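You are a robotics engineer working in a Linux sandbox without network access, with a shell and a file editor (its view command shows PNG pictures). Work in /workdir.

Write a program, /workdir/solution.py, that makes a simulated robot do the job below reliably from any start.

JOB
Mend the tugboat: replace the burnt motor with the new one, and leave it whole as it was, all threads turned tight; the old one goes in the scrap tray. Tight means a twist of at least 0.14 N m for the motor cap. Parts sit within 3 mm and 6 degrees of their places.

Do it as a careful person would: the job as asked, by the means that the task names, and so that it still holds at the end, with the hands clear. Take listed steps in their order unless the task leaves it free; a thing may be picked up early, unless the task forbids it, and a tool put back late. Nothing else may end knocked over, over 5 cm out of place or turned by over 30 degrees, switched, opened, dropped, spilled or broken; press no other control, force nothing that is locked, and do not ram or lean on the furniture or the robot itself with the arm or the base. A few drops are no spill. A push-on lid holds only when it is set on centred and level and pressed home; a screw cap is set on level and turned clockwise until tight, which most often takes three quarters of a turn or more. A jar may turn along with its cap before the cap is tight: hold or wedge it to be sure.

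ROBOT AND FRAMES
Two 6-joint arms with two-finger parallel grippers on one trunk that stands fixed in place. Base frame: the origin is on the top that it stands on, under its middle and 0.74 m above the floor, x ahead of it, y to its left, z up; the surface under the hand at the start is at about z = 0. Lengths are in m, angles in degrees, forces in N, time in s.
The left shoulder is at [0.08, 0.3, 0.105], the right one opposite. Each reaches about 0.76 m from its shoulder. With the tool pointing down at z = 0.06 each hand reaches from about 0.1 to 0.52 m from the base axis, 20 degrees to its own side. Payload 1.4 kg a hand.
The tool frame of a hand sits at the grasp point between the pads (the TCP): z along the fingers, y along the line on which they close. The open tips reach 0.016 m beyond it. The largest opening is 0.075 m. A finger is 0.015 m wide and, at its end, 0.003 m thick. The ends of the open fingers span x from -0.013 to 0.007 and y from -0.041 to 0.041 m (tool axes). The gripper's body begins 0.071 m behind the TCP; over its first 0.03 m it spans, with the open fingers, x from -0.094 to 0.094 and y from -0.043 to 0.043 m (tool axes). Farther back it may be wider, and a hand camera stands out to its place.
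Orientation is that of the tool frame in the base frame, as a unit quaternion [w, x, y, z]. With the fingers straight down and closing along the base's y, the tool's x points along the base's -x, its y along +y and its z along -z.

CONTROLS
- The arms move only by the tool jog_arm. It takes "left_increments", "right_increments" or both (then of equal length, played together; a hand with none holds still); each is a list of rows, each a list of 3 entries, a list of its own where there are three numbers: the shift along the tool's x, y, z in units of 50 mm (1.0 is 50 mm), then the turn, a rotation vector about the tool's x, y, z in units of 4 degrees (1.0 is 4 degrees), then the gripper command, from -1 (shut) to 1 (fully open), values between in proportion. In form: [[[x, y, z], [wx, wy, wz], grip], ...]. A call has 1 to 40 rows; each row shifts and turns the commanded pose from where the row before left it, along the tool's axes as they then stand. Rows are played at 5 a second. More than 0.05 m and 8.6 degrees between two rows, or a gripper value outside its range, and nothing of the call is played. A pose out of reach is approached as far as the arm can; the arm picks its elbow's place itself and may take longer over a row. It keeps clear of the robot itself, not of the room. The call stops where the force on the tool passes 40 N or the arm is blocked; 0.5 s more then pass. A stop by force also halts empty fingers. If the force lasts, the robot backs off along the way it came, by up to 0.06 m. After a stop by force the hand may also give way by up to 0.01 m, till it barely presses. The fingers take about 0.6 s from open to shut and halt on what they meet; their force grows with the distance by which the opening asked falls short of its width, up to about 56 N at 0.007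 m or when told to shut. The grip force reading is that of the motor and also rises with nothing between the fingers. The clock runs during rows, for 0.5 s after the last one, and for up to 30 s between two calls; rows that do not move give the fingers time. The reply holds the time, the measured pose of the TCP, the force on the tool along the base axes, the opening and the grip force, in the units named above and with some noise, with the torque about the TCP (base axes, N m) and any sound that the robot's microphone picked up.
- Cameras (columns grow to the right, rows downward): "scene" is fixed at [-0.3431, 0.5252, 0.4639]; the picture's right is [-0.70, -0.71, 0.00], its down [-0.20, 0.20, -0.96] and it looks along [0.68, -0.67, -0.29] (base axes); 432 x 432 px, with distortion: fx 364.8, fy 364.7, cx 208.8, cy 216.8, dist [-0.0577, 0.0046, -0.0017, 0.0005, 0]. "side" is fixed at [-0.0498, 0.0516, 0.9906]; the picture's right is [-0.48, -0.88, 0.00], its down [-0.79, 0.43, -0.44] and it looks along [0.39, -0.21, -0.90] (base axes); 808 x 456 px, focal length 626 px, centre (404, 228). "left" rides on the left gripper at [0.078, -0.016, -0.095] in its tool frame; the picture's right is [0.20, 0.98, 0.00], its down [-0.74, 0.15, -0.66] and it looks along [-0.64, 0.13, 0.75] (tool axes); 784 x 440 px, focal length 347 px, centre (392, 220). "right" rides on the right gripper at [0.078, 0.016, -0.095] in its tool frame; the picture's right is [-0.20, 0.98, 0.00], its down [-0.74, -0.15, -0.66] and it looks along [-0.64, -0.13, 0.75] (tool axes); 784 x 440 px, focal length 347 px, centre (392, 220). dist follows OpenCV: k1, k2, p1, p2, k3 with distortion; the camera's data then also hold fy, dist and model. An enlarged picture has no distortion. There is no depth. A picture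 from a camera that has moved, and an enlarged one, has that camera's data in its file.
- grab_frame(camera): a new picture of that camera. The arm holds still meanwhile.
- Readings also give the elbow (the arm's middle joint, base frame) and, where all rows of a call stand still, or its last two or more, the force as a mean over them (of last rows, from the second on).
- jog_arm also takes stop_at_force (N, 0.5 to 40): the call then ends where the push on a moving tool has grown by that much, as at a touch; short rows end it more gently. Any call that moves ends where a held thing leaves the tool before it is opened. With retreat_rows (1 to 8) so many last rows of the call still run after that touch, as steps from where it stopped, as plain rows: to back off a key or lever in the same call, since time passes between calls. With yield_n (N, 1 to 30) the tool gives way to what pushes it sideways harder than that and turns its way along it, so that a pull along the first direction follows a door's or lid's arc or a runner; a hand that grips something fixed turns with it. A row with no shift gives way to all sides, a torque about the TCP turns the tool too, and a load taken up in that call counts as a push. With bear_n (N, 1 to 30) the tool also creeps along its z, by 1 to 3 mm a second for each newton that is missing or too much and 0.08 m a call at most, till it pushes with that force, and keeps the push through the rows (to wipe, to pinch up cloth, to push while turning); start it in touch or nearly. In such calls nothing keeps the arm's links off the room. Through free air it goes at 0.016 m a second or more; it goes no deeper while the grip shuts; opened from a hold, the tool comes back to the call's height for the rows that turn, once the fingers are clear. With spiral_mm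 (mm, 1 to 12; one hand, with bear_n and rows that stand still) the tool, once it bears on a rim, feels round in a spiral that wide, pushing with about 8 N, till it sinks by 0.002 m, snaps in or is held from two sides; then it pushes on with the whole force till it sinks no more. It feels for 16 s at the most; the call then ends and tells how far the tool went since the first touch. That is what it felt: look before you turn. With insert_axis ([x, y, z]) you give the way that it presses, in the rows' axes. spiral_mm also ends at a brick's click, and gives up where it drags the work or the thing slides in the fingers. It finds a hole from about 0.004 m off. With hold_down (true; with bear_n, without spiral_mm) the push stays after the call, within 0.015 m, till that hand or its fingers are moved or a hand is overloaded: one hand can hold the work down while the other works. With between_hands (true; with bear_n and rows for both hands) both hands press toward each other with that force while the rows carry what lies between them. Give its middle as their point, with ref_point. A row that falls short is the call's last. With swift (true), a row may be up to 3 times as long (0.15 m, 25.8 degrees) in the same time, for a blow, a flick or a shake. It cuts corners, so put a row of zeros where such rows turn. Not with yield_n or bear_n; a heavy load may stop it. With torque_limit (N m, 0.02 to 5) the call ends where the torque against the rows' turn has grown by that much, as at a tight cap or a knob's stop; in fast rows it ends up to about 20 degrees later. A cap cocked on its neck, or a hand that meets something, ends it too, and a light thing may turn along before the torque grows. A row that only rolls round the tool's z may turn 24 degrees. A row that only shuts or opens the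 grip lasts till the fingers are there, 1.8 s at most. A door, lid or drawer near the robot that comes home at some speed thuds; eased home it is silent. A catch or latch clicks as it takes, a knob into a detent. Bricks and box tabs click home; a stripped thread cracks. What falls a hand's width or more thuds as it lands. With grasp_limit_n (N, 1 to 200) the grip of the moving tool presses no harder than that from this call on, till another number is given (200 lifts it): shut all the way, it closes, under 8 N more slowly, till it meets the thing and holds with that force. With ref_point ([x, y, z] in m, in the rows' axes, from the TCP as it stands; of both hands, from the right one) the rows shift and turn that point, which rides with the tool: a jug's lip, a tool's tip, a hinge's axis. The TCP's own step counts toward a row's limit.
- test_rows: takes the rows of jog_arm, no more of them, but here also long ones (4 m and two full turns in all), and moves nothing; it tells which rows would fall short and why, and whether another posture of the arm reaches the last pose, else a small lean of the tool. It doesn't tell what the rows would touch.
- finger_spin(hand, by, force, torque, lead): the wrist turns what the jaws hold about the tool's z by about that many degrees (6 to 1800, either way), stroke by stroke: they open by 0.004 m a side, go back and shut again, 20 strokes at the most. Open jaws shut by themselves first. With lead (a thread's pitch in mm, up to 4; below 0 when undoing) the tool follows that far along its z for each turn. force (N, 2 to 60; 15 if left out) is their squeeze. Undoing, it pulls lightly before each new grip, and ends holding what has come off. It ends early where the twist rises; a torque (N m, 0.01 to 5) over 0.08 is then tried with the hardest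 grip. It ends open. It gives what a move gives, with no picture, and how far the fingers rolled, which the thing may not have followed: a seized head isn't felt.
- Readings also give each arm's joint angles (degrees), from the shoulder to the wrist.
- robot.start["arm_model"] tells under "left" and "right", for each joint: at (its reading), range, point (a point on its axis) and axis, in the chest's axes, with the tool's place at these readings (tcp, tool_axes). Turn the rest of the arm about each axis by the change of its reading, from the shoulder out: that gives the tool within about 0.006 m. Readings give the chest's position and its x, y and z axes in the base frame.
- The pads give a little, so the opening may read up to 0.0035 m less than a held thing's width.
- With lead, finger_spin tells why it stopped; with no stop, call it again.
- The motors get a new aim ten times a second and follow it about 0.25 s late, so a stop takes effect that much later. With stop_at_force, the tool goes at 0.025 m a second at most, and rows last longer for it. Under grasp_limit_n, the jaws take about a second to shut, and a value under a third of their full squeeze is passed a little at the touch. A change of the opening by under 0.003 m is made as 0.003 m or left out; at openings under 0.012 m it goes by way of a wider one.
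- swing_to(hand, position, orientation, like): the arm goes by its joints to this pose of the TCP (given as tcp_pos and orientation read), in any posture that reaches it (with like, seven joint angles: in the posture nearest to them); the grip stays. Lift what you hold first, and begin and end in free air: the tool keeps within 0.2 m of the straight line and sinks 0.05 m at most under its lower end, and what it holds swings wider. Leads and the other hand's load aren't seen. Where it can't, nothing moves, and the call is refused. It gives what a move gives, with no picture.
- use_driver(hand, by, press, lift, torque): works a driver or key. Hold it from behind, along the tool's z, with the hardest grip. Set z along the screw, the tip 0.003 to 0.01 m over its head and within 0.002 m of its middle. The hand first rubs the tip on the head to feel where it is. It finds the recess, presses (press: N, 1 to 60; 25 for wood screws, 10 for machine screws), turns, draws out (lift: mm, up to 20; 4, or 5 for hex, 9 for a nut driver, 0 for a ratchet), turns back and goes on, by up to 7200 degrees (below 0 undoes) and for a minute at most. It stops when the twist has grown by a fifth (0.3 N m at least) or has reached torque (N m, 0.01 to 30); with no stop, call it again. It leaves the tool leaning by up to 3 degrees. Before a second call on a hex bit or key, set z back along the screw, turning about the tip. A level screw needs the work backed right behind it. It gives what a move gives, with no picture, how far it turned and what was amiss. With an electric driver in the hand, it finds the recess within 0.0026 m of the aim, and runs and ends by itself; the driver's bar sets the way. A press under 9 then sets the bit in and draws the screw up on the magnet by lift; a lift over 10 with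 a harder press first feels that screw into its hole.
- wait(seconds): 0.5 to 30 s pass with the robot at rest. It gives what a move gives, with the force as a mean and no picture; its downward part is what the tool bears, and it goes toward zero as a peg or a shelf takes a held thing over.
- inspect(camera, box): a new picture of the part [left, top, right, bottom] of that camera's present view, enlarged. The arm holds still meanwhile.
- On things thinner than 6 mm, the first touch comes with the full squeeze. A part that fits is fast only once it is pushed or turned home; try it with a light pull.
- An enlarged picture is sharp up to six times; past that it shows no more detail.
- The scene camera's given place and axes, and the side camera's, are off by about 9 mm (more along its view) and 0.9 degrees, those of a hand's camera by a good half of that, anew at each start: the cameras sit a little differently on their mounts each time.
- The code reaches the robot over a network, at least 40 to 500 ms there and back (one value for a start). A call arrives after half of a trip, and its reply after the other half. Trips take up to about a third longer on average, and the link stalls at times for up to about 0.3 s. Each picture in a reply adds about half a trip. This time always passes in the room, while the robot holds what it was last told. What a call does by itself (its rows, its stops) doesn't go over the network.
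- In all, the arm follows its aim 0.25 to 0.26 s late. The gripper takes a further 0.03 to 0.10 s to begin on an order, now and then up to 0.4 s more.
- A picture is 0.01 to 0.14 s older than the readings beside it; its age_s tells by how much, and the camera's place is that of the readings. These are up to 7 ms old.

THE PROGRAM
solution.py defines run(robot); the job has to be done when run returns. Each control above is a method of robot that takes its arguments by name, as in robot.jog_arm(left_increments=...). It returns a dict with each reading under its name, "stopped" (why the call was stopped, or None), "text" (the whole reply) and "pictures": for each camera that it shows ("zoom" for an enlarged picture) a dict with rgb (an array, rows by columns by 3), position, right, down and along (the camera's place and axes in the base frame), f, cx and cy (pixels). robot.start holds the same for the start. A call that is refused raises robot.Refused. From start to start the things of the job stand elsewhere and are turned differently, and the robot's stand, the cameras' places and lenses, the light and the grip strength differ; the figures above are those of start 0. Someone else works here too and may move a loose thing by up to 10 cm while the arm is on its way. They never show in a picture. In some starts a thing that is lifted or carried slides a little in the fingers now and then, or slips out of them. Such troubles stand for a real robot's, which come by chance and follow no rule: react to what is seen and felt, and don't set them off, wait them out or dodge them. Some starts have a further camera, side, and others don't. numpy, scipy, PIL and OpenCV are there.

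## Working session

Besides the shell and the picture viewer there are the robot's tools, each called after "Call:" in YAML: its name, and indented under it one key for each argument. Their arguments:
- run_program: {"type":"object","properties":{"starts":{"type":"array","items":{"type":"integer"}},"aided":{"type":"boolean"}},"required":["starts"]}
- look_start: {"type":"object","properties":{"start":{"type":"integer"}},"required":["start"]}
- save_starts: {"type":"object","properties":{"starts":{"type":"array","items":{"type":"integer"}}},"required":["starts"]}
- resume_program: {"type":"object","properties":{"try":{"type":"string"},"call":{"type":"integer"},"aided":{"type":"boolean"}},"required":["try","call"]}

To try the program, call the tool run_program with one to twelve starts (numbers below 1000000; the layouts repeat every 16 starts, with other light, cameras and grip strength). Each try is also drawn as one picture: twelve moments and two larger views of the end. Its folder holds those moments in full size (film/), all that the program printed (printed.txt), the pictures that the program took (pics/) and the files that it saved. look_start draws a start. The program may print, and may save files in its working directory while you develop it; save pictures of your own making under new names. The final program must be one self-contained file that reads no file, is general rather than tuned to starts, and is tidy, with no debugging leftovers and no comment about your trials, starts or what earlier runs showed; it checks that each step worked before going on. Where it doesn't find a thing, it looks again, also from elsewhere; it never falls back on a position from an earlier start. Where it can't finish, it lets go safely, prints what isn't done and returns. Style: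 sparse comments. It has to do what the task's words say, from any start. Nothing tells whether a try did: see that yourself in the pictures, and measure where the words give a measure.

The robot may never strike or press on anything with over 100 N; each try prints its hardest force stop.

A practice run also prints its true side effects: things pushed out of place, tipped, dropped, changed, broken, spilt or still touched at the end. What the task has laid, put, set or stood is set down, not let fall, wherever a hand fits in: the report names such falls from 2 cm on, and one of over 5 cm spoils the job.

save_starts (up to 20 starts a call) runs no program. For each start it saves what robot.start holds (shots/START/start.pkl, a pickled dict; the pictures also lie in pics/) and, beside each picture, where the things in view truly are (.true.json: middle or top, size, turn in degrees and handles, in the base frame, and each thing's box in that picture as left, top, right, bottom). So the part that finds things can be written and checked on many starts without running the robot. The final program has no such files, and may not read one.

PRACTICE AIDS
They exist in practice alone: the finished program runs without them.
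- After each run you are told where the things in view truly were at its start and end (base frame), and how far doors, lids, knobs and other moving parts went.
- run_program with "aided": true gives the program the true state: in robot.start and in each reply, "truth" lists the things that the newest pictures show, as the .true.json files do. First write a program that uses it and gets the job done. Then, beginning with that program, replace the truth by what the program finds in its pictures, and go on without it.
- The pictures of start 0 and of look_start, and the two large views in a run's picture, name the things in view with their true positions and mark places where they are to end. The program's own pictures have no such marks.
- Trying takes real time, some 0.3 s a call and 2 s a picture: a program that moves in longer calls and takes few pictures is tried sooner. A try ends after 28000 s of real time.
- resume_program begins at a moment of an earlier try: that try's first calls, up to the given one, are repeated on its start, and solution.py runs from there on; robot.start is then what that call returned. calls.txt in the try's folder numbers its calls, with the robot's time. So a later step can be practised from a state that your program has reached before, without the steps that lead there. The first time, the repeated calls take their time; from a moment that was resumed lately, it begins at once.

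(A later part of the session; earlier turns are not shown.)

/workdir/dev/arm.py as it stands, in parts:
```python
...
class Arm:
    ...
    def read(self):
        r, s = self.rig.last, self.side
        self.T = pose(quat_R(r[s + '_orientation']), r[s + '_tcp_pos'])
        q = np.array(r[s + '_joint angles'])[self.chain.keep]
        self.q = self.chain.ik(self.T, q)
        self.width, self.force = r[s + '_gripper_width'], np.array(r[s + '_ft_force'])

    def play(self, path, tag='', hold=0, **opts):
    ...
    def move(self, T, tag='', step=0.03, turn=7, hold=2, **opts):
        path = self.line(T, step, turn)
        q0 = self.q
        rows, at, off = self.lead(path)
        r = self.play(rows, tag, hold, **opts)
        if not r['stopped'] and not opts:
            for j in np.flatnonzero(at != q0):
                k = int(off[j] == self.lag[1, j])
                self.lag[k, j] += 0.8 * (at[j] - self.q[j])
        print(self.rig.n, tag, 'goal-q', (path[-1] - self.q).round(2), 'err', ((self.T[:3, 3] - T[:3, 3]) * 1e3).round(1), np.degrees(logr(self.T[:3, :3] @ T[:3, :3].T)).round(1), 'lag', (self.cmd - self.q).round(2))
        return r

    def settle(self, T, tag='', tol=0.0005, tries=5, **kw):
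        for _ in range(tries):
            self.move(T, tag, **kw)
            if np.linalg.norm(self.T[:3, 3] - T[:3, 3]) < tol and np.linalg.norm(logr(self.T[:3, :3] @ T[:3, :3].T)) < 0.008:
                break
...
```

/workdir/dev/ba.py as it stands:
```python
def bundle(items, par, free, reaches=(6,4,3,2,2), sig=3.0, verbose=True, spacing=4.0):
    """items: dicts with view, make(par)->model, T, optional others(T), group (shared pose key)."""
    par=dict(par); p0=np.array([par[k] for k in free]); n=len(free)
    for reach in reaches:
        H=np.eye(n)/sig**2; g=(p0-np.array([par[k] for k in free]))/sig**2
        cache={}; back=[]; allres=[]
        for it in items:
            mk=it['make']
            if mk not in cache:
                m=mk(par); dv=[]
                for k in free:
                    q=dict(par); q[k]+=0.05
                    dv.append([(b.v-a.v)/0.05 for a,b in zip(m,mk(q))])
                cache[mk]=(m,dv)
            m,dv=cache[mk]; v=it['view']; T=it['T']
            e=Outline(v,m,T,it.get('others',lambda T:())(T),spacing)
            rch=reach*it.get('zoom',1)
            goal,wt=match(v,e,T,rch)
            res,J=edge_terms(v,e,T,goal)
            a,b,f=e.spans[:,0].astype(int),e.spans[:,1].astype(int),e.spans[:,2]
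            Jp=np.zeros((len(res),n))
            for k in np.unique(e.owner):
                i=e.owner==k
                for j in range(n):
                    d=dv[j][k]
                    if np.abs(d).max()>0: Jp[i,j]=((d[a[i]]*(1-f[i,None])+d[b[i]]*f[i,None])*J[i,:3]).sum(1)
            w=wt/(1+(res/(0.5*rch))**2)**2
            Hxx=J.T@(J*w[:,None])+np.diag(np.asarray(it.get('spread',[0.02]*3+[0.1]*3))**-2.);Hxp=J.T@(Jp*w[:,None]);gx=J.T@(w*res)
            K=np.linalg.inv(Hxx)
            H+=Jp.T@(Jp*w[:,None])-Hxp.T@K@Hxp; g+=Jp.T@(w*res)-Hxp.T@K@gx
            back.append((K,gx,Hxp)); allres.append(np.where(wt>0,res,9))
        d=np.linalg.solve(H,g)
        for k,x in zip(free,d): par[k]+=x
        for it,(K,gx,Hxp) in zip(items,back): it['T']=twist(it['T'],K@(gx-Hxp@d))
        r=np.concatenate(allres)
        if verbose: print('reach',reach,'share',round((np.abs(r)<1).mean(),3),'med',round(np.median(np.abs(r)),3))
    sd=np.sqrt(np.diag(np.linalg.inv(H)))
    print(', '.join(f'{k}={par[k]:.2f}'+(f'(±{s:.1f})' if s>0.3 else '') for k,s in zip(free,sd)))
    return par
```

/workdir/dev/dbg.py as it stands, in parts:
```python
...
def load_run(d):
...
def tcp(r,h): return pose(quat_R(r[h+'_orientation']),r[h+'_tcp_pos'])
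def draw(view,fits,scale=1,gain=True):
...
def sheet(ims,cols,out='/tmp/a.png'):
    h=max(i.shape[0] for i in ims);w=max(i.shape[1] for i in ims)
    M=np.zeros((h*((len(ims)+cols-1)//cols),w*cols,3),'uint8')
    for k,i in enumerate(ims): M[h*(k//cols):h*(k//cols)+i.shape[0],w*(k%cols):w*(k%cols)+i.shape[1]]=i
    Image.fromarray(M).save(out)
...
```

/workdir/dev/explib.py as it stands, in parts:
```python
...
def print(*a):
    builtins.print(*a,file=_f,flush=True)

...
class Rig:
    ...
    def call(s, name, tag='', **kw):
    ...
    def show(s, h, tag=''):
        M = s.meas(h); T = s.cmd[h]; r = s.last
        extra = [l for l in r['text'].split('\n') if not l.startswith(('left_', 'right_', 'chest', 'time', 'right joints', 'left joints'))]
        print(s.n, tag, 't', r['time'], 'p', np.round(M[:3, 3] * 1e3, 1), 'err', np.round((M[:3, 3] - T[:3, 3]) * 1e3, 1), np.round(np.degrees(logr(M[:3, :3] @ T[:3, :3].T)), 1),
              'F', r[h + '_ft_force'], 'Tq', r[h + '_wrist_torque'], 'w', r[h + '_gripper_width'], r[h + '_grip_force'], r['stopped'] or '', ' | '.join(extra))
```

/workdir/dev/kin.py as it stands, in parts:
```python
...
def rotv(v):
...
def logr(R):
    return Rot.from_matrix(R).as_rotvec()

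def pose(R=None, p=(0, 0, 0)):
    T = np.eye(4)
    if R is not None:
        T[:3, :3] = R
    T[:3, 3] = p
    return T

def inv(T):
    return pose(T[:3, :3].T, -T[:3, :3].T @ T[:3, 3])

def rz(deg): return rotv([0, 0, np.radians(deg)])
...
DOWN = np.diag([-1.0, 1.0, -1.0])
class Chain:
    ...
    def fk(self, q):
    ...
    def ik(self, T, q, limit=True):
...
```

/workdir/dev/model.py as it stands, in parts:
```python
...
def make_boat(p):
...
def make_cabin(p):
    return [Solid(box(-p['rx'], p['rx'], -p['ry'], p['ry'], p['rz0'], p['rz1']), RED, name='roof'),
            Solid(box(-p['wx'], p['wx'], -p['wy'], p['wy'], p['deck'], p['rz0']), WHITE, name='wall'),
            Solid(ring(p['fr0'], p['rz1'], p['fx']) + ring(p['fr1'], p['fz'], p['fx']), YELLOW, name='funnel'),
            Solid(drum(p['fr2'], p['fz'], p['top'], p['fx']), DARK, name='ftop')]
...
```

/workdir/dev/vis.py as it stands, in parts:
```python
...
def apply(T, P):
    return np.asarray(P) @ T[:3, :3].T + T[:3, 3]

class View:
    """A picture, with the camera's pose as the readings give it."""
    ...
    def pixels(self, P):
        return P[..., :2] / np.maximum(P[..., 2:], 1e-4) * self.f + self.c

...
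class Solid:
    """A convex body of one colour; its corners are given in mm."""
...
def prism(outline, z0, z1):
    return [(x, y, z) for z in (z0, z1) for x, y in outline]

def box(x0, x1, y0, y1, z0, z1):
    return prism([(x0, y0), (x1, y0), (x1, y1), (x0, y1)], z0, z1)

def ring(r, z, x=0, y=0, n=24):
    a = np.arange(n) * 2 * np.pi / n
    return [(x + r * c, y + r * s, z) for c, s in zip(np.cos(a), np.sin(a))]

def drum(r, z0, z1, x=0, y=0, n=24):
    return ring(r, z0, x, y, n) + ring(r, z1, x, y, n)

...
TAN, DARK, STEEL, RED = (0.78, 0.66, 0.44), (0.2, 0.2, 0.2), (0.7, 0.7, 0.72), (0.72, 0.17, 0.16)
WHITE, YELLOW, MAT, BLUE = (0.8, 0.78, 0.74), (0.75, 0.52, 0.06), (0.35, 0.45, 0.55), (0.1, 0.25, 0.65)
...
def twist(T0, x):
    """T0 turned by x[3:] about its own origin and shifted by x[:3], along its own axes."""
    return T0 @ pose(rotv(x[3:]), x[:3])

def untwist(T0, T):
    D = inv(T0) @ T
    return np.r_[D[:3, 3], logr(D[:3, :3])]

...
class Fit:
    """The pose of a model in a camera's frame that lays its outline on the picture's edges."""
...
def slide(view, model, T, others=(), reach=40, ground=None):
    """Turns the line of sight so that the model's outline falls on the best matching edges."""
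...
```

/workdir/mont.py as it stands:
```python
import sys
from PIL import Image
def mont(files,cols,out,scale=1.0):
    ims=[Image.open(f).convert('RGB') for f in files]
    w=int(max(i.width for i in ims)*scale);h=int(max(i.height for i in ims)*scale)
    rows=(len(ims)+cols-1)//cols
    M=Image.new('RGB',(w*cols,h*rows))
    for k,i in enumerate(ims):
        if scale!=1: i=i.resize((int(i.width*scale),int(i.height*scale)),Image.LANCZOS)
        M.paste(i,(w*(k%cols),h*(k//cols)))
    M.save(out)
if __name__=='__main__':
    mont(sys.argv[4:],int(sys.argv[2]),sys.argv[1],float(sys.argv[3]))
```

View /tmp/a.png

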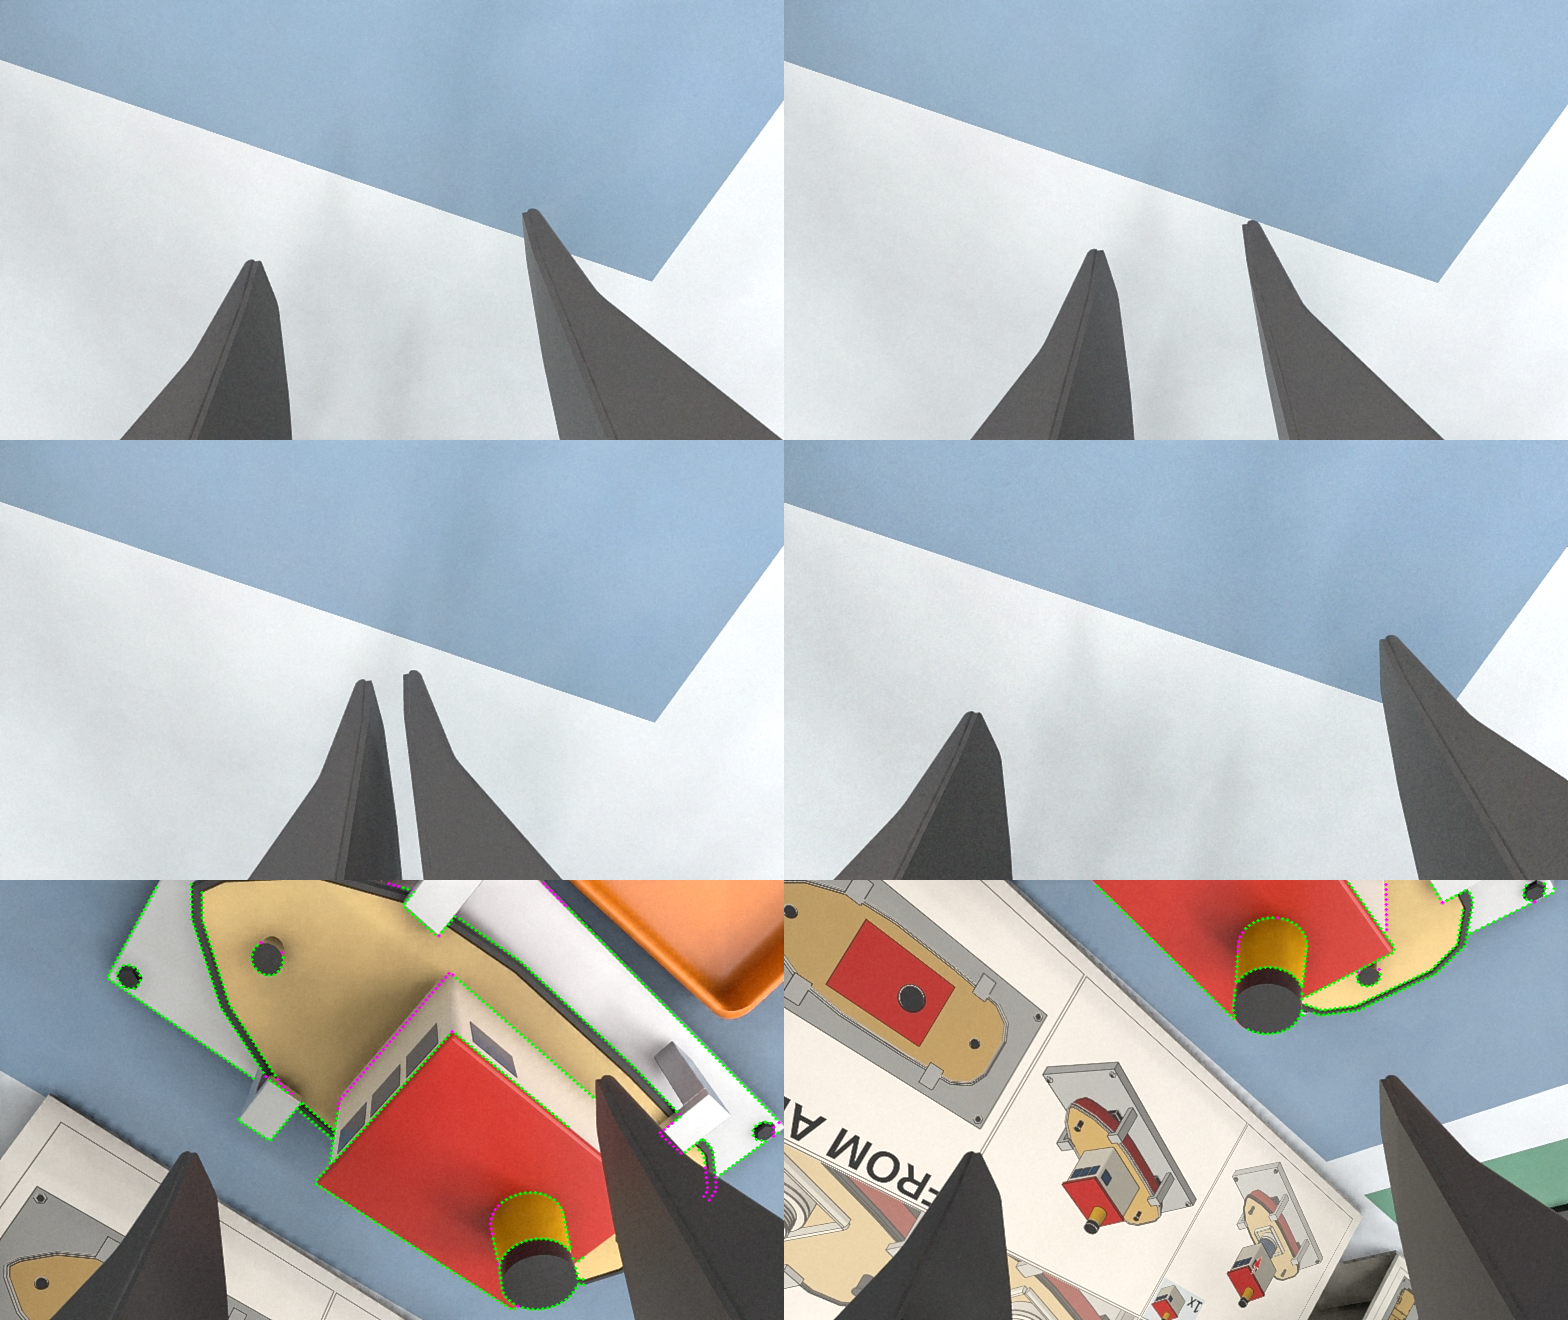

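```bash
cd /workdir/dev; python3 - <<'E'
s=open('ba.py').read()
s=s.replace("cache={}; back=[]; allres=[]","cache={}; back=[]; allres=[]; groups={}")
s=s.replace("it.get('others',lambda T:())(T),spacing)","it.get('others',lambda T:())(T),spacing,it.get('ground'))")
a=s.index("            Hxx=J.T"); b=s.index("        d=np.linalg.solve(H,g)")
s=s[:a]+"""            key=it.get('group',id(it))
            if key not in groups:
                Pm=np.diag(np.asarray(it.get('spread',[0.02]*3+[0.1]*3))**-2.)
                groups[key]=[Pm.copy(),np.zeros((6,n)),-Pm@untwist(it.get('T0',T),T),[]]
            G=groups[key]
            G[0]+=J.T@(J*w[:,None]);G[1]+=J.T@(Jp*w[:,None]);G[2]+=J.T@(w*res);G[3].append(it)
            H+=Jp.T@(Jp*w[:,None]); g+=Jp.T@(w*res); allres.append(np.where(wt>0,res,9))
        for Hxx,Hxp,gx,its in groups.values():
            K=np.linalg.inv(Hxx); H-=Hxp.T@K@Hxp; g-=Hxp.T@K@gx; back.append((K,gx,Hxp,its))
"""+s[b:]
s=s.replace("        for it,(K,gx,Hxp) in zip(items,back): it['T']=twist(it['T'],K@(gx-Hxp@d))","        for K,gx,Hxp,its in back:\n            for it in its: it['T']=twist(it['T'],K@(gx-Hxp@d))")
open('ba.py','w').write(s)
E
cat > t9.py <<'E'
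exec(open('dbg.py').read()); exec(open('ba.py').read())
FP=dict(tipz=16.,ax=7.,at=3.,bx=-4.,bz=16.,kz=-6.,kx=7.,kt=5.5,cx=-45.,cz=-18.,uz=-48.,ux=7.,ut=20.,y0=0.,az=16.,ky=0.)
def fingers(p,width):
    S=[]
    for sy in (-1,1):
        y=lambda t: sy*(width*500+p['y0']+t)
        low=[(p['ax'],y(0),p['tipz']),(p['ax'],y(p['at']),p['az']),(p['bx'],y(0),p['bz']),(p['bx'],y(2),p['bz']-1),(p['kx'],y(0),p['kz']),(p['kx'],y(p['kt']),p['kz']),(p['cx'],y(0),p['cz']),(p['cx'],y(2),p['cz']-2)]
        up=[(p['kx'],y(0.5),p['kz']),(p['kx'],y(p['kt']),p['kz']),(p['cx'],y(0.5),p['cz']-1),(p['ux'],y(p['ut']),p['uz']),(p['ux'],y(0.5),p['uz']),(-60,y(1),-48),(-60,y(8),-48)]
        S+=[Solid(low,DARK),Solid(up,DARK)]
    return S
def EYE(h):
    s=1 if h=='right' else -1
    return pose(Rot.from_matrix(np.array([[-s*0.2032,0.9791,0],[-0.7386,-s*0.1534,-0.6564],[-0.6427,-s*0.1333,0.7544]]).T).as_matrix(),[0.078,s*0.016,-0.095])
block=[Solid(box(-100,12,-70,70,-80,-36),DARK,False)]
if __name__=='__main__':
    mks={}
    def mk(w):
        return mks.setdefault(w,lambda p:fingers(p,w))
    items=[]
    G=(0.6,0.6,0.6)
    def add(p,h,w,group,T=None,zoom=1):
        v=View(p);T0=inv(EYE(h)); m=fingers(FP,w)
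        if T is None:
            T=Fit(v,m,T0,[0.004]*3+[0.009]*3,reaches=(16,12,8,5),others=lambda T:[(block[0],T)],ground=G).T
        items.append(dict(view=v,make=mk(w),T=T,T0=T0,spread=[0.004]*3+[0.006]*3,group=group,others=lambda T:[(block[0],T)],ground=G,zoom=zoom))
        return T
    for i in range(24):
        s=pickle.load(open(f'../shots/{i}/start.pkl','rb'))
        for h in('left','right'): T=add(s['pictures'][h],h,s[h+'_gripper_width'],(i,h))
    for st in (1,14,17):
        log,pics=load_run(f'../runs/008_start{st}')
        T=[it for it in items if it['group']==(st,'right')][0]['T']
        for l,r,p in pics:
            if l['tag'].startswith('finger'): add(p,'right',r['right_gripper_width'],(st,'right'),T,1 if l['tag']=='finger' else 2)
    par=bundle(items,FP,[k for k in FP if k not in('tipz','ax','uz','cx','ky')],reaches=(8,6,5,4,3,3,2,2,2),sig=4)
    json.dump(par,open('fpar.json','w'))
    D=np.array([untwist(inv(it['T0']),inv(it['T'])) for it in items[:48]])*np.r_[[1e3]*3,[57.3]*3]
    print('cam off (cam axes) mean',D.mean(0),'sd',D.std(0))
    D=np.array([inv(it['T'])[:3,3]-inv(it['T0'])[:3,3] for it in items[:48]])*1e3
    print('tool axes',D.mean(0),D.std(0))
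    ims=[]
    for it in [items[0],items[5],items[49],items[53]]:
        f=Fit(it['view'],it['make'](par),it['T'],[0.0001]*6,reaches=(2,),others=it['others'],ground=G); ims.append(draw(it['view'],[f])); print(f.share)
    sheet(ims,2)
E
python3 t9.py
```

```text
reach 8 share 0.582 med 0.821
reach 6 share 0.842 med 0.356
reach 5 share 0.903 med 0.212
reach 4 share 0.909 med 0.174
reach 3 share 0.909 med 0.17
reach 3 share 0.909 med 0.162
reach 2 share 0.91 med 0.158
reach 2 share 0.909 med 0.155
reach 2 share 0.908 med 0.154
at=2.77, bx=-4.20, bz=16.43, kz=-11.27, kx=7.34, kt=7.53, cz=-32.01(±0.3), ux=7.71, ut=22.48, y0=0.16, az=16.50
cam off (cam axes) mean [ 0.34 -0.88 -0.09  0.01  0.   -0.03] sd [2.56 3.16 6.57 0.19 0.15 0.25]
tool axes [0.8  0.24 0.5 ] [5.   2.55 5.31]
0.9294117647058824
0.9821428571428571
0.9532163742690059
0.7771084337349398
```

View /tmp/a.png

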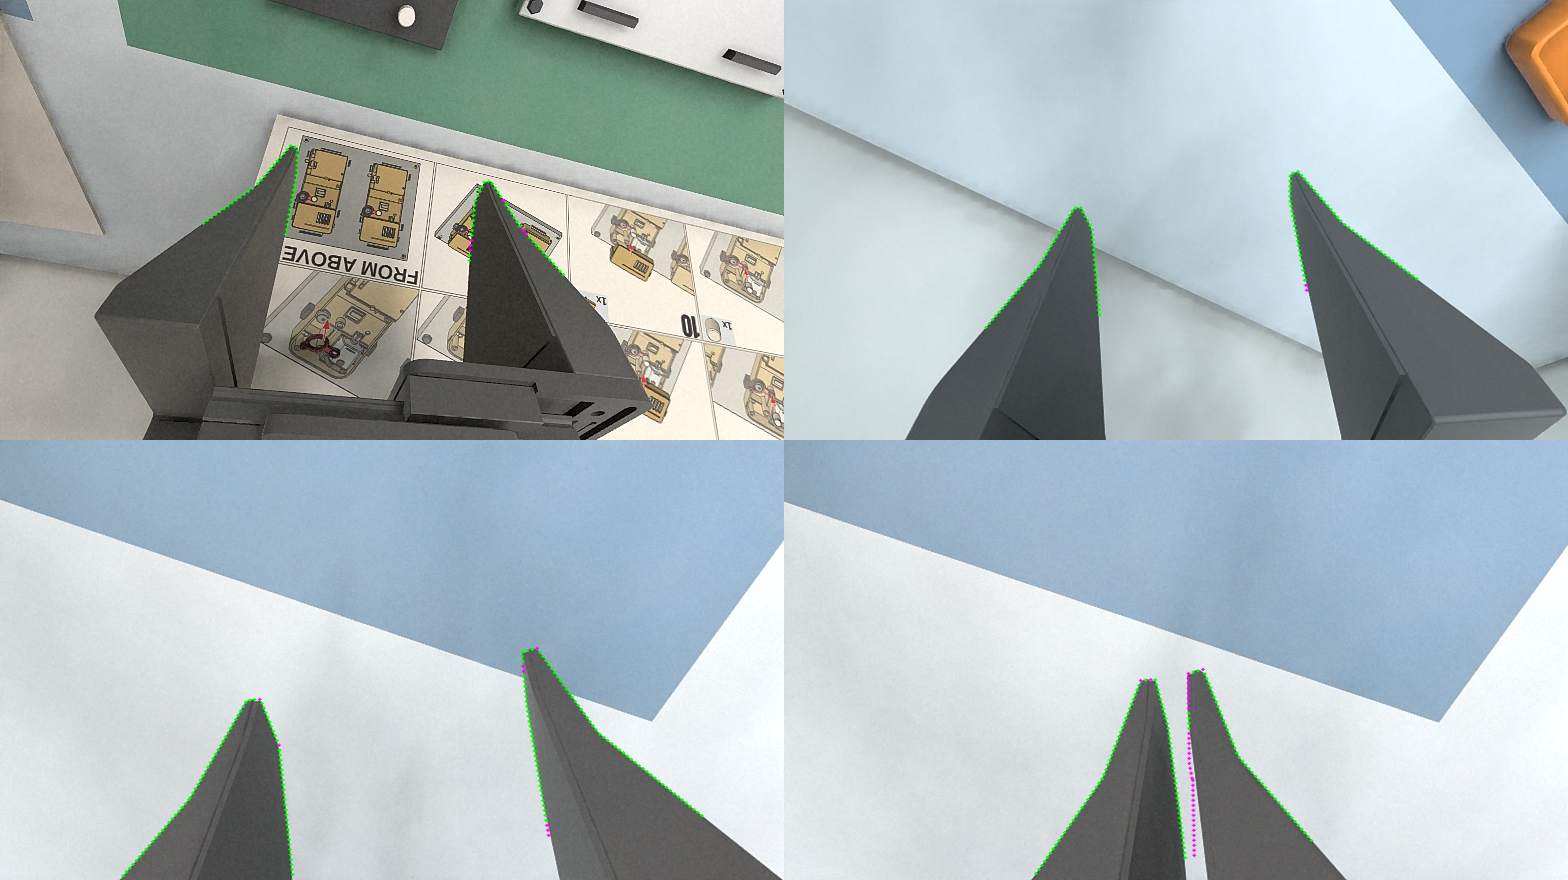

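```bash
cd /workdir/dev; cat > t10.py <<'E'
exec(open('dbg.py').read()); __name__='x'; exec(open('t9.py').read())
from scipy.optimize import least_squares
par=json.load(open('par2.json')); par['cz0']=45.5; FP=json.load(open('fpar.json'))
model=make_boat(par)+make_cabin(par)
log,pics=load_run('../runs/008_start1'); h='right'
s=pickle.load(open('../shots/1/start.pkl','rb'))
c=Chain(s['arm_model'][h],np.array(s['chest position']))
B=pose(rz(-90),[0.297,-0.11,0])
T0=inv(EYE(h)); Ts=[]
for l,r,p in pics:
    if l['tag']!='boat': continue
    f=Fit(View(p),fingers(FP,r[h+'_gripper_width']),T0,[0.004]*3+[0.006]*3,reaches=(16,12,8,5,3,2),others=lambda T:[(block[0],T)],ground=(.6,.6,.6))
    Ts.append(untwist(T0,f.T))
print(np.median(Ts,0)*1e3,np.std(Ts,0)*1e3)
E=inv(twist(T0,np.median(Ts,0)))
obs=[]
for l,r,p in pics:
    if l['tag']!='boat': continue
    v=View(p); v.solids=[(x,inv(E)) for x in fingers(FP,r[h+'_gripper_width'])+block]
    T=inv(v.T)@B
    f=Fit(v,model,T,[0.03]*3+[0.1]*3,start=slide(v,model,T),reaches=(14,10,6,3,2))
    M=tcp(r,h); q=c.ik(M,np.array(r[h+'_joint angles'])[c.keep])
    Tt=B@inv(f.T)@inv(E)
    qt=c.ik(Tt,q); qc=c.ik(l['cmd'][h],q)
    qp=c.ik(v.T@inv(EYE(h)),q)
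    print(round(f.share,2),q.round(0),'true-read',qt-q,'lag',(qc-q).round(1),'pic-read',(qp-q).round(1))
E
python3 t10.py
```

```text
[ 5.76  1.65  0.27 -2.13 -0.7   0.83] [0.84 0.67 1.54 0.72 0.51 0.51]
0.86 [27.  3. 96. 80. 89. 27.] true-read [ 0.06  0.92 -1.06  1.02  1.16 -0.63] lag [ 0.1  0.8 -1.4  1.3 -0.1 -0.6] pic-read [ 0.2  0.1  0.1 -0.1  0.1  0.1]
0.92 [ 36.   8.  91.  80.  90. -14.] true-read [ 0.13  0.94 -1.01  1.01  1.05 -0.71] lag [ 0.3  0.9 -1.3  1.2  0.9 -0.5] pic-read [ 0.1 -0.   0.1 -0.1  0.1 -0.1]
0.86 [ 36.   5.  95.  80.  90. -54.] true-read [ 0.58  1.06 -0.82  1.1   1.06 -0.37] lag [-0.4 -1.6  1.1 -1.1  0.7 -0.7] pic-read [-0.1  0.   0.1 -0.1  0.  -0.1]
0.82 [ 44.  12.  87.  81.  90. -47.] true-read [ 0.11  1.02 -0.96  0.96  1.22 -0.69] lag [ 0.1  0.9 -1.5  1.3 -0.1  0.7] pic-read [-0.1 -0.   0.2 -0.1  0.  -0.2]
0.76 [ 40.   6.  94.  80.  90. -95.] true-read [ 0.3   0.86 -0.67  1.14  0.78 -0.74] lag [-0.5 -1.6  1.3 -1.2  0.6 -0.7] pic-read [-0.3  0.   0.1 -0.1  0.  -0.4]
0.84 [ 45. -10. 106.  64.  93. -66.] true-read [ 0.29  0.64 -0.06  0.78  1.14 -0.88] lag [ 0.3 -1.   0.9 -1.   0.9  0.6] pic-read [-0.2 -0.1  0.2 -0.2 -0.  -0.3]
0.92 [ 41. -11.  98.  67.  92. -19.] true-read [ 0.77  0.82 -0.55  1.31  1.52 -0.69] lag [-0.4 -1.  -1.4  1.4 -0.8  0.8] pic-read [-0.  -0.   0.2 -0.1  0.  -0. ]
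0.87 [38.  8. 90. 82. 90. 38.] true-read [ 0.41  1.07 -1.2   1.15  1.45 -0.78] lag [-0.5  0.9  0.8  1.4 -1.1  0.4] pic-read [ 0.2  0.1  0.  -0.1  0.1 -0. ]
0.91 [40.  8. 90. 82. 90. 69.] true-read [ 0.03  1.37 -1.41  1.52  1.46 -0.48] lag [ 0.4 -1.1  0.8  1.2 -0.9  1. ] pic-read [ 0.2  0.2 -0.2  0.1  0.1  0.1]
0.91 [ 40.   8.  92.  80.  90. 111.] true-read [-0.06  1.27 -1.15  1.67  1.34 -0.96] lag [ 0.2 -1.3  0.6 -0.9 -0.9  0.5] pic-read [ 0.1  0.3 -0.4  0.1  0.1 -0. ]
0.96 [ 38. -11. 106.  65.  87.  99.] true-read [ 0.3   0.98 -0.69  1.51  1.18 -1.12] lag [-0.5 -0.9  1.2 -1.4 -1.1 -1. ] pic-read [ 0.1  0.3 -0.3 -0.   0.  -0.1]
0.94 [ 34.  -4. 102.  63.  88.  34.] true-read [ 0.49  0.83 -0.8   1.42  1.08 -0.97] lag [-0.3  0.6 -1.3 -1.2  1.1 -0.6] pic-read [ 0.2  0.   0.1 -0.2  0.1  0. ]
```

```bash
cd /workdir/dev; cat > model.py <<'E'
def grow(poly, d):
    P = np.array(poly, float)
    e = np.roll(P, -1, 0) - P
    n = np.c_[e[:, 1], -e[:, 0]] / np.hypot(*e.T)[:, None]
    m = np.roll(n, 1, 0)
    return P + d * (n + m) / (1 + (n * m).sum(1))[:, None]

def make_hull():
    half = [(-90.8, 15.7), (-85.2, 27.8), (-72, 35.4), (-30, 37.4), (20.2, 37.4), (52, 33.4), (77.5, 21.6), (95.3, 5.8)]
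    deck = [(x, -y) for x, y in half] + [(98.6, 0)] + half[::-1]
    rail = grow(deck, 2.85)
    parts = [Solid(box(-112.1, 112.1, -55.8, 55.8, 0, 9.9), STEEL),
             Solid(prism(deck, 43, 44), TAN),
             Solid(prism(rail, 40, 43.9), DARK),
             Solid(prism(rail * 0.97, 39, 40) + prism(rail * [0.8, 0.5], 14, 15), RED, False)]
    for s in (-1, 1):
        for x in (-106.6, 106.6):
            parts.append(Solid(drum(3.7, 9.9, 11.6, x, s * 50.3, 12), DARK))
        for x in (-56.3, 50.3):
            parts.append(Solid(box(x - 6, x + 6, s * 32.1, s * 50.2, 45.5, 48.6), STEEL))
            parts.append(Solid(box(x - 6, x + 6, s * 42, s * 50.2, 9.9, 45.5), STEEL, False))
    for x in (-72.4, 76.5):
        parts.append(Solid(drum(4.1, 52.1, 54.1, x, 0, 12), DARK))
        parts.append(Solid(drum(3, 44, 52.1, x, 0, 8), DARK, False))
    return parts

HULL = make_hull()
CABIN = [Solid(box(-37, 37, -27, 27, 89.5, 91.5), RED),
         Solid(box(-35, 35, -26, 26, 44, 89.5), WHITE, False),
         Solid(ring(10, 91.5, -15.1) + ring(9.3, 110, -15.1), YELLOW),
         Solid(drum(9.35, 110, 116, -15.1), DARK)]

def fingers(width, slack=0.0):
    parts = []
    for s in (-1, 1):
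        low = [(7, 0, 16), (7, 2.8, 16.5), (-4.2, 0, 16.4), (-4.2, 2, 15.4), (7.3, 0, -11.3), (7.3, 7.5, -11.3), (-45, 0, -32), (-45, 2, -34)]
        high = [(7.3, 0.5, -11.3), (7.3, 7.5, -11.3), (-45, 0.5, -33), (7.7, 22.5, -48), (7.7, 0.5, -48), (-60, 1, -48), (-60, 8, -48)]
        for shape in (low, high):
            parts.append(Solid([(x, s * (width * 500 + 0.16 + y + (slack if y > 1 else -slack)), z + slack) for x, y, z in shape], DARK))
    return parts

PALM = Solid(box(-100, 12, -70, 70, -80, -36), DARK, False)

def nominal_eye(side):
    s = 1 if side == 'right' else -1
    axes = np.array([[-s * 0.2032, 0.9791, 0], [-0.7386, -s * 0.1534, -0.6564], [-0.6427, -s * 0.1333, 0.7544]])
    return pose(Rot.from_matrix(axes.T).as_matrix(), [0.078, s * 0.016, -0.095])
E
cat > exp2.py <<'E'
class World:
    def __init__(s, g, boat):
        s.g = g
        s.x = np.zeros(15); s.x[12:] = boat
        s.P = np.diag([2.0**2] * 6 + [0.3**2] * 6 + [0.01**2, 0.01**2, 3.0**2])
        s.qlast = None; s.eyes = []; s.E = None
    def B(s, x=None):
        x = s.x if x is None else x
        return pose(rz(x[14]), [x[12], x[13], 0])
    def tool(s, a, x=None):
        x = s.x if x is None else x
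        return a.chain.fk(a.q + x[:6] + x[6:12])[0]
    def reading(s, a, T):
        q = a.chain.ik(T, a.q)
        return a.chain.fk(q - s.x[:6] - s.x[6:12])[0]
    def view(s, a, tag='v', box=None):
        r = s.g.call('grab_frame', tag, camera=a.side) if box is None else s.g.call('inspect', tag, camera=a.side, box=box)
        s.g.log[-1]['state'] = dict(x=s.x.copy(), E=s.E, q=a.q.copy())
        v = View(list(r['pictures'].values())[0])
        if s.E is not None:
            v.solids = [(x, inv(s.E)) for x in fingers(a.width, 1.0) + [PALM]]
        return v
    def eye(s, a):
        v = s.view(a, 'eye'); T0 = inv(nominal_eye(a.side))
        f = Fit(v, fingers(a.width), T0, [0.005] * 3 + [0.006] * 3, reaches=(16, 12, 8, 5, 3, 2), others=lambda T: [(PALM, T)], ground=(.6, .6, .6))
        s.E = inv(f.T); print('eye', round(f.share, 2), (untwist(T0, f.T) * 1e3).round(1))
    def look(s, a, model, others=(), first=False, tag='boat'):
        v = s.view(a, tag)
        pred = lambda x: inv(s.tool(a, x) @ s.E) @ s.B(x)
        if s.qlast is not None:
            rho = np.exp(-np.linalg.norm((a.q - s.qlast) * [1, 1, 1, 1, 1, 0.3]) / 40)
            F = np.diag([1] * 6 + [rho] * 6 + [1] * 3)
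            s.x = F @ s.x; s.P = F @ s.P @ F + np.diag([0] * 6 + [0.09 * (1 - rho**2) + 0.1**2] * 6 + [0] * 3)
        s.qlast = a.q.copy()
        T0 = pred(s.x)
        v.solids = v.solids + list(others)
        f = Fit(v, model, T0, [0.02] * 3 + [0.08] * 3, start=slide(v, model, T0) if first else None, reaches=(14, 10, 6, 3, 2) if first else (10, 6, 3, 2))
        before = s.tool(a)
        if f.share > 0.4:
            x0 = s.x.copy()
            for _ in range(3):
                r = untwist(f.T, pred(s.x))
                J = np.array([(untwist(f.T, pred(s.x + 1e-4 * e)) - r) / 1e-4 for e in np.eye(15)]).T
                Pi = np.linalg.inv(s.P); H = J.T @ f.info @ J
                s.x = s.x - np.linalg.solve(H + Pi, J.T @ f.info @ r + Pi @ (s.x - x0))
            s.P = np.linalg.inv(H + Pi)
        now = s.tool(a)
        print('look', round(f.share, 2), f.count, 'innov', ((now[:3, 3] - before[:3, 3]) * 1e3).round(1), np.degrees(logr(now[:3, :3] @ before[:3, :3].T)).round(1), 'tool in boat', ((inv(s.B()) @ now)[:3, 3] * 1e3).round(1))
        return v, f
    def go(s, a, T, tag='', tries=1, **kw):
        a.settle(s.reading(a, T), tag, tries=tries, **kw)
    def save(s, a):
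        pickle.dump(dict(x=s.x, P=s.P, E=s.E, qlast=s.qlast, cmd=a.cmd, lag=a.lag, grip=a.grip), open(f'state{s.g.n}.pkl', 'wb'))
        print('saved state at call', s.g.n)
    def load(s, a, f):
        d = pickle.load(open(f, 'rb'))
        s.x, s.P, s.E, s.qlast, a.cmd, a.lag, a.grip = (d[k] for k in ('x', 'P', 'E', 'qlast', 'cmd', 'lag', 'grip'))
def run(robot):
    import traceback
    try: main(robot)
    except Exception: print(traceback.format_exc())
E
python3 - <<'E'
s=open('arm.py').read()
s=s.replace("        print(self.rig.n, tag, 'goal-q', (path[-1] - self.q).round(2), 'err',","        print(self.rig.n, tag, r['stopped'] or '', 'F', self.force, 'err',").replace(", 'lag', (self.cmd - self.q).round(2))",")")
s=s.replace("self.lag[k, j] += 0.8 * (at[j] - self.q[j])","self.lag[k, j] = np.clip(self.lag[k, j] + 0.6 * (at[j] - self.q[j]), -2.2, 2.2)")
open('arm.py','w').write(s)
E
cat > e5.py <<'E'
def main(robot):
    g = Rig(robot); h='right'; a = Arm(g, h); w = World(g, [0.297, -0.11, -90])
    a.move(pose(DOWN, [0.33, -0.31, 0.14]), 'up')
    a.move(pose(rz(-20)@DOWN, [0.28, -0.31, 0.14]), 'plain', hold=3); w.eye(a)
    for k,(yaw,p) in enumerate([(0,[0.26,-0.16,0.15]),(90,[0.297,-0.17,0.145]),(90,[0.297,-0.12,0.145])]):
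        w.go(a,pose(rz(yaw)@DOWN,p),'v',hold=3); w.look(a,HULL+CABIN,first=k==0)
    G = lambda z, x=0.004: w.B() @ pose(rz(180) @ DOWN, [x, 0, z])
    w.go(a, G(0.115), 'pre', tries=2); w.look(a,HULL+CABIN)
    w.go(a, G(0.09), 'at', step=0.01, tries=2); w.look(a,HULL+CABIN)
    w.go(a, G(0.085), 'at', step=0.01, tries=2); w.look(a,HULL+CABIN)
    a.grip=-1; a.play([],hold=6); g.show(h,'grip'); w.look(a,HULL+CABIN); w.save(a)
    for i in range(14):
        r=g.call('jog_arm', right_increments=[[[0,0,-0.08],[0,0,0],-1]]*1+[[[0,0,0],[0,0,0],-1]]*2); a.read(); g.show(h,'pull')
        g.cmd[h]=g.cmd[h]@pose(None,[0,0,-0.004]); a.cmd=a.chain.ik(g.cmd[h],a.cmd)
        if i%3==2: w.view(a,'pull')
    w.save(a)
E
cat > mk.sh <<'E'
cat kin.py explib.py armmodel.py arm.py vis.py model.py exp2.py $1 > ../solution.py
E
sh mk.sh e5.py
```

```text
(no output)
```

Call:
run_program:
  starts: [1]

```text
start 1: the program ran to its end; ended at 49 s after 38 calls; force stops 0; side effects: tug cabin is still touched; picture: runs/009_start1/film.png
truly, at the start (base frame, m): new motor middle [0.138, -0.001, 0.012], turned -52.0 degrees; boat cabin middle [0.297, -0.11, 0.08], turned -90.0 degrees; scrap tray top [0.194, -0.107, 0.004], turned 93.0 degrees; push pin middle [0.357, 0.281, 0.017], turned -90.0 degrees; push pin middle [0.357, 0.335, 0.017], turned -90.0 degrees; drive link middle [0.324, 0.282, 0.017], turned -90.0 degrees; link stand middle [0.337, 0.308, 0.009], turned -90.0 degrees; drive link middle [0.324, 0.336, 0.017], turned -90.0 degrees; drive motor middle [0.244, 0.28, 0.008], turned -94.0 degrees; drive motor middle [0.244, 0.34, 0.008], turned -84.0 degrees; leaflet middle [0.531, 0.48, 0.133], turned -90.0 degrees; drive cover middle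 [0.167, 0.33, 0.006], turned -94.0 degrees; drive cover middle [0.167, 0.24, 0.006], turned -87.0 degrees; scrap tray middle [0.194, -0.107, 0.011], turned 93.0 degrees; leaflet middle [0.516, -0.015, 0.133], turned -92.0 degrees; motor stand middle [0.177, 0.05, 0.006], turned -90.0 degrees
truly, at the end (base frame, m): new motor middle [0.138, -0.001, 0.012], turned -52.0 degrees; motor cap middle [0.297, -0.11, 0.071], turned -90.0 degrees; boat cabin middle [0.297, -0.11, 0.124], turned -90.0 degrees; scrap tray top [0.194, -0.107, 0.004], turned 93.0 degrees; push pin middle [0.357, 0.281, 0.017], turned -90.0 degrees; push pin middle [0.357, 0.335, 0.017], turned -90.0 degrees; drive link middle [0.324, 0.282, 0.017], turned -90.0 degrees; link stand middle [0.337, 0.308, 0.009], turned -90.0 degrees; drive link middle [0.324, 0.336, 0.017], turned -90.0 degrees; scrap tray middle [0.194, -0.107, 0.011], turned 93.0 degrees; drive motor middle [0.244, 0.28, 0.008], turned -94.0 degrees; drive motor middle [0.244, 0.34, 0.008], turned -84.0 degrees; leaflet middle [0.531, 0.48, 0.133], turned -90.0 degrees; leaflet middle [0.516, -0.015, 0.133], turned -92.0 degrees; motor stand middle [0.177, 0.05, 0.006], turned -90.0 degrees; drive cover middle [0.167, 0.33, 0.006], turned -94.0 degrees
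```

```bash
cd /workdir; d=$(ls -d runs/* | tail -1); cat $d/out.txt | tr -s ' '; python3 mont.py /tmp/a.png 2 0.75 $(ls $d/pics/*_right.png | tail -5 | sed 2d)
```

```text
1 up F [5.6 0.5 3.3] err [-3.8 0.5 1. ] [0.1 0.7 0.1]
2 plain F [7.1 0.5 4.7] err [ 0.1 0.2 -1.3] [-0.1 0.4 0.3]
eye 0.99 [ 5.9 1.7 0.1 -2.3 -1.4 1.2]
4 v F [-5.3 -4.7 -4.2] err [-0.8 2.2 -1.5] [ 0.5 0.3 -0.1]
look 0.85 364 innov [-1. -4.1 0.5] [-1.4 0.1 0.3] tool in boat [ 51.1 -36.3 149. ]
6 v F [6.3 3.6 4.2] err [ 1. -0.5 -0.5] [-0.5 -0. -0.4]
look 0.91 296 innov [ 0.2 0.7 -1.3] [-0.2 0.2 -0.3] tool in boat [ 59.8 2.9 143.2]
8 v F [-5.9 -5.2 -5.9] err [-0.2 1.6 -0.6] [-0.1 -0.2 0.1]
look 0.89 339 innov [ 1.7 -0.4 0.4] [-0.1 -0.2 1. ] tool in boat [ 7.6 2.6 145. ]
10 pre F [ 1.5 -0.5 3.4] err [ 0.6 -1.9 -0.2] [-0. -0. 0.3]
11 pre F [-5.1 -6.3 -3.9] err [ 0.1 -0.3 -0.8] [-0. -0. -0.3]
look 0.9 303 innov [-1.7 -2. 0. ] [-0.2 0.2 -0.1] tool in boat [ 6. -0.6 114.3]
13 at F [ 1.4 -1.3 3.2] err [-0. 1. 0.7] [ 0.1 0.1 -0.3]
14 at F [5.8 3.9 2. ] err [-0.3 -0.7 -0.4] [-0.3 0. -0.3]
look 0.87 257 innov [ 0.1 0.5 -1.1] [0. 0.2 0.2] tool in boat [ 4.2 -0.4 88.6]
16 at F [6.1 4.8 2.2] err [0. 0.5 0.3] [-0. -0.1 -0. ]
17 at F [4.7 5. 1.6] err [ 0.6 -0.3 -0. ] [ 0.2 0.1 -0.2]
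look 0.89 262 innov [-0.2 0.7 0.4] [-0. -0.1 0.2] tool in boat [ 3.6 0.3 85.4]
19 grip t 27.1 p [ 295.3 -110.6 85.6] err [-0.4 -1.2 -1.6] [-1.5 0.6 -0.3] F [6.5, 6.0, 3.4] Tq [-0.36, 0.33, -0.12] w 0.0521 51.8 
look 0.88 219 innov [-0.1 -0.1 -0.2] [-0.1 0.1 -0.1] tool in boat [ 3.7 -0.2 85.1]
saved state at call 20
21 pull t 29.0 p [ 295.5 -111.1 85.8] err [-0.2 -1.7 -1.4] [-1.5 0.6 -0.3] F [6.8, 6.2, 0.3] Tq [-0.49, 0.63, -0.17] w 0.0521 51.8 
22 pull t 30.4 p [ 295.1 -111.2 85.9] err [-0.6 -1.5 -5.3] [-1.5 0.8 -0.3] F [4.9, 5.4, -2.3] Tq [-0.51, 0.57, -0.17] w 0.0521 52.2 
23 pull t 31.8 p [ 294.7 -111.6 86.1] err [-0.9 -1.7 -9.1] [-1.6 0.8 -0.3] F [3.5, 2.9, -5.1] Tq [-0.4, 0.47, -0.17] w 0.0521 52.3 
25 pull t 33.6 p [ 295. -111.8 91.8] err [-0.6 -1.6 -7.4] [-1.2 0.4 -0.1] F [-0.5, 1.0, -4.8] Tq [0.03, -0.13, -0.04] w 0.0521 51.9 heard: pop
26 pull t 35.0 p [ 293.9 -112.8 93.8] err [-1.6 -2.4 -9.4] [-1.4 0.7 -0.1] F [-0.9, -1.7, -5.6] Tq [0.03, -0.13, -0.03] w 0.0521 52.1 
27 pull t 36.4 p [ 294.6 -112.5 98.1] err [-0.9 -1.8 -9.1] [-1.4 0.7 -0.1] F [-1.7, -0.5, -5.3] Tq [0.07, -0.14, -0.04] w 0.0521 52.0 
29 pull t 38.1 p [ 294.7 -112.4 102.1] err [-0.7 -1.5 -9.1] [-1.4 0.7 -0.3] F [-0.4, 0.3, -5.4] Tq [0.04, -0.09, -0.03] w 0.0521 51.9 
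30 pull t 39.5 p [ 294.9 -112.4 105.8] err [-0.5 -1.2 -9.4] [-1.4 0.7 -0.3] F [-0.9, 0.5, -6.3] Tq [0.05, -0.14, -0.09] w 0.0521 51.2 
31 pull t 40.9 p [ 295.1 -112.5 110.1] err [-0.2 -1.1 -9.1] [-1.4 0.7 -0.3] F [-0.5, -0.3, -4.4] Tq [0.04, -0.12, -0.08] w 0.0521 51.7 
33 pull t 42.7 p [ 294.9 -112.3 113.3] err [-0.4 -0.6 -9.9] [-1.4 0.7 -0.1] F [-1.3, -0.1, -5.4] Tq [0.02, -0.11, -0.02] w 0.0521 52.3 
34 pull t 44.1 p [ 294.8 -112.9 117.5] err [-0.4 -1. -9.7] [-1.4 0.8 -0.3] F [-1.3, 0.5, -4.9] Tq [0.05, -0.15, -0.07] w 0.0521 51.7 
35 pull t 45.5 p [ 295. -112.1 122.5] err [-0.2 0.1 -8.7] [-1.4 0.7 -0.1] F [0.0, 0.0, -5.1] Tq [0.04, -0.1, -0.06] w 0.0521 51.9 
37 pull t 47.3 p [ 295. -112.8 125.4] err [-0.1 -0.4 -9.7] [-1.3 0.8 -0.3] F [0.6, 1.1, -5.0] Tq [0.05, -0.1, -0.04] w 0.0521 52.0 
38 pull t 48.6 p [ 295. -113.1 130. ] err [-0. -0.4 -9.1] [-1.3 0.8 -0.3] F [-1.1, 0.7, -5.3] Tq [0.04, -0.13, -0.09] w 0.0521 51.7 
saved state at call 38
```

View /tmp/a.png

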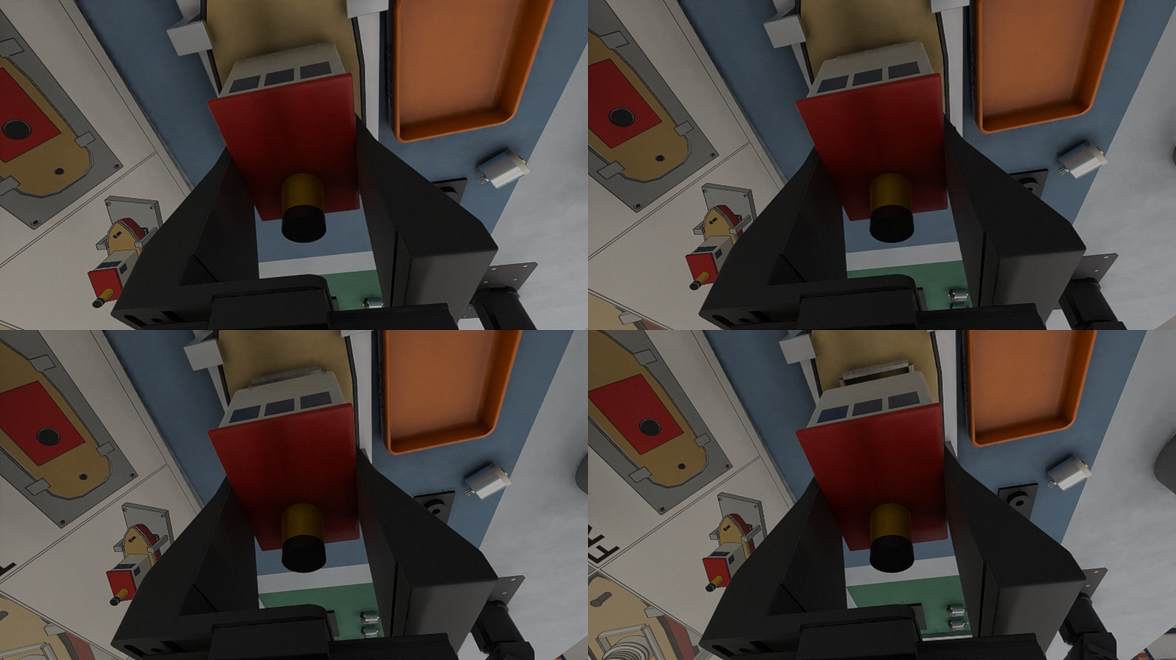

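```bash
cd /workdir/dev; cat > e6.py <<'E'
def main(robot):
    g = Rig(robot); h='right'; a = Arm(g, h); w = World(g, [0.297, -0.11, -90])
    w.load(a,'/workdir/runs/009_start1/state38.pkl')
    w.go(a, pose(rz(90)@DOWN,[0.297,-0.113,0.145]),'up')
    w.go(a, pose(rz(90)@DOWN,[0.2,-0.25,0.13]),'over')
    w.go(a, pose(rz(90)@DOWN,[0.2,-0.25,0.05]),'down',tries=2)
    w.go(a, pose(rz(90)@DOWN,[0.2,-0.25,0.039]),'down',step=0.003,stop_at_force=4); g.show(h); print(w.tool(a)[:3,3])
    a.grip=1; a.play([],hold=4); g.show(h)
    a.cmd=a.q.copy()
    w.go(a, pose(rz(90)@DOWN,[0.2,-0.25,0.13]),'up',hold=3); w.view(a,'cabin')
    for yaw,lean,p in [(90,0,[0.297,-0.16,0.13]),(45,0,[0.28,-0.13,0.12]),(0,0,[0.27,-0.11,0.11]),(0,20,[0.28,-0.11,0.11]),(-60,0,[0.28,-0.08,0.12])]:
        az=np.arctan2(p[1]+0.3,p[0]-0.06)
        w.go(a,pose(rotv(np.radians(lean)*np.array([np.sin(az),-np.cos(az),0]))@rz(yaw)@DOWN,p),'v',hold=3); v,f=w.look(a,HULL,tag='cap')
        u=v.pixels(apply(f.T,[0,0,0.06])); u=np.clip(u,[140,79],[644,360]); w.view(a,'capz',[u[0]-140,u[1]-79,u[0]+140,u[1]+79])
    w.save(a)
    print(g.last.get('truth'))
E
sh mk.sh e6.py
```

```text
(no output)
```

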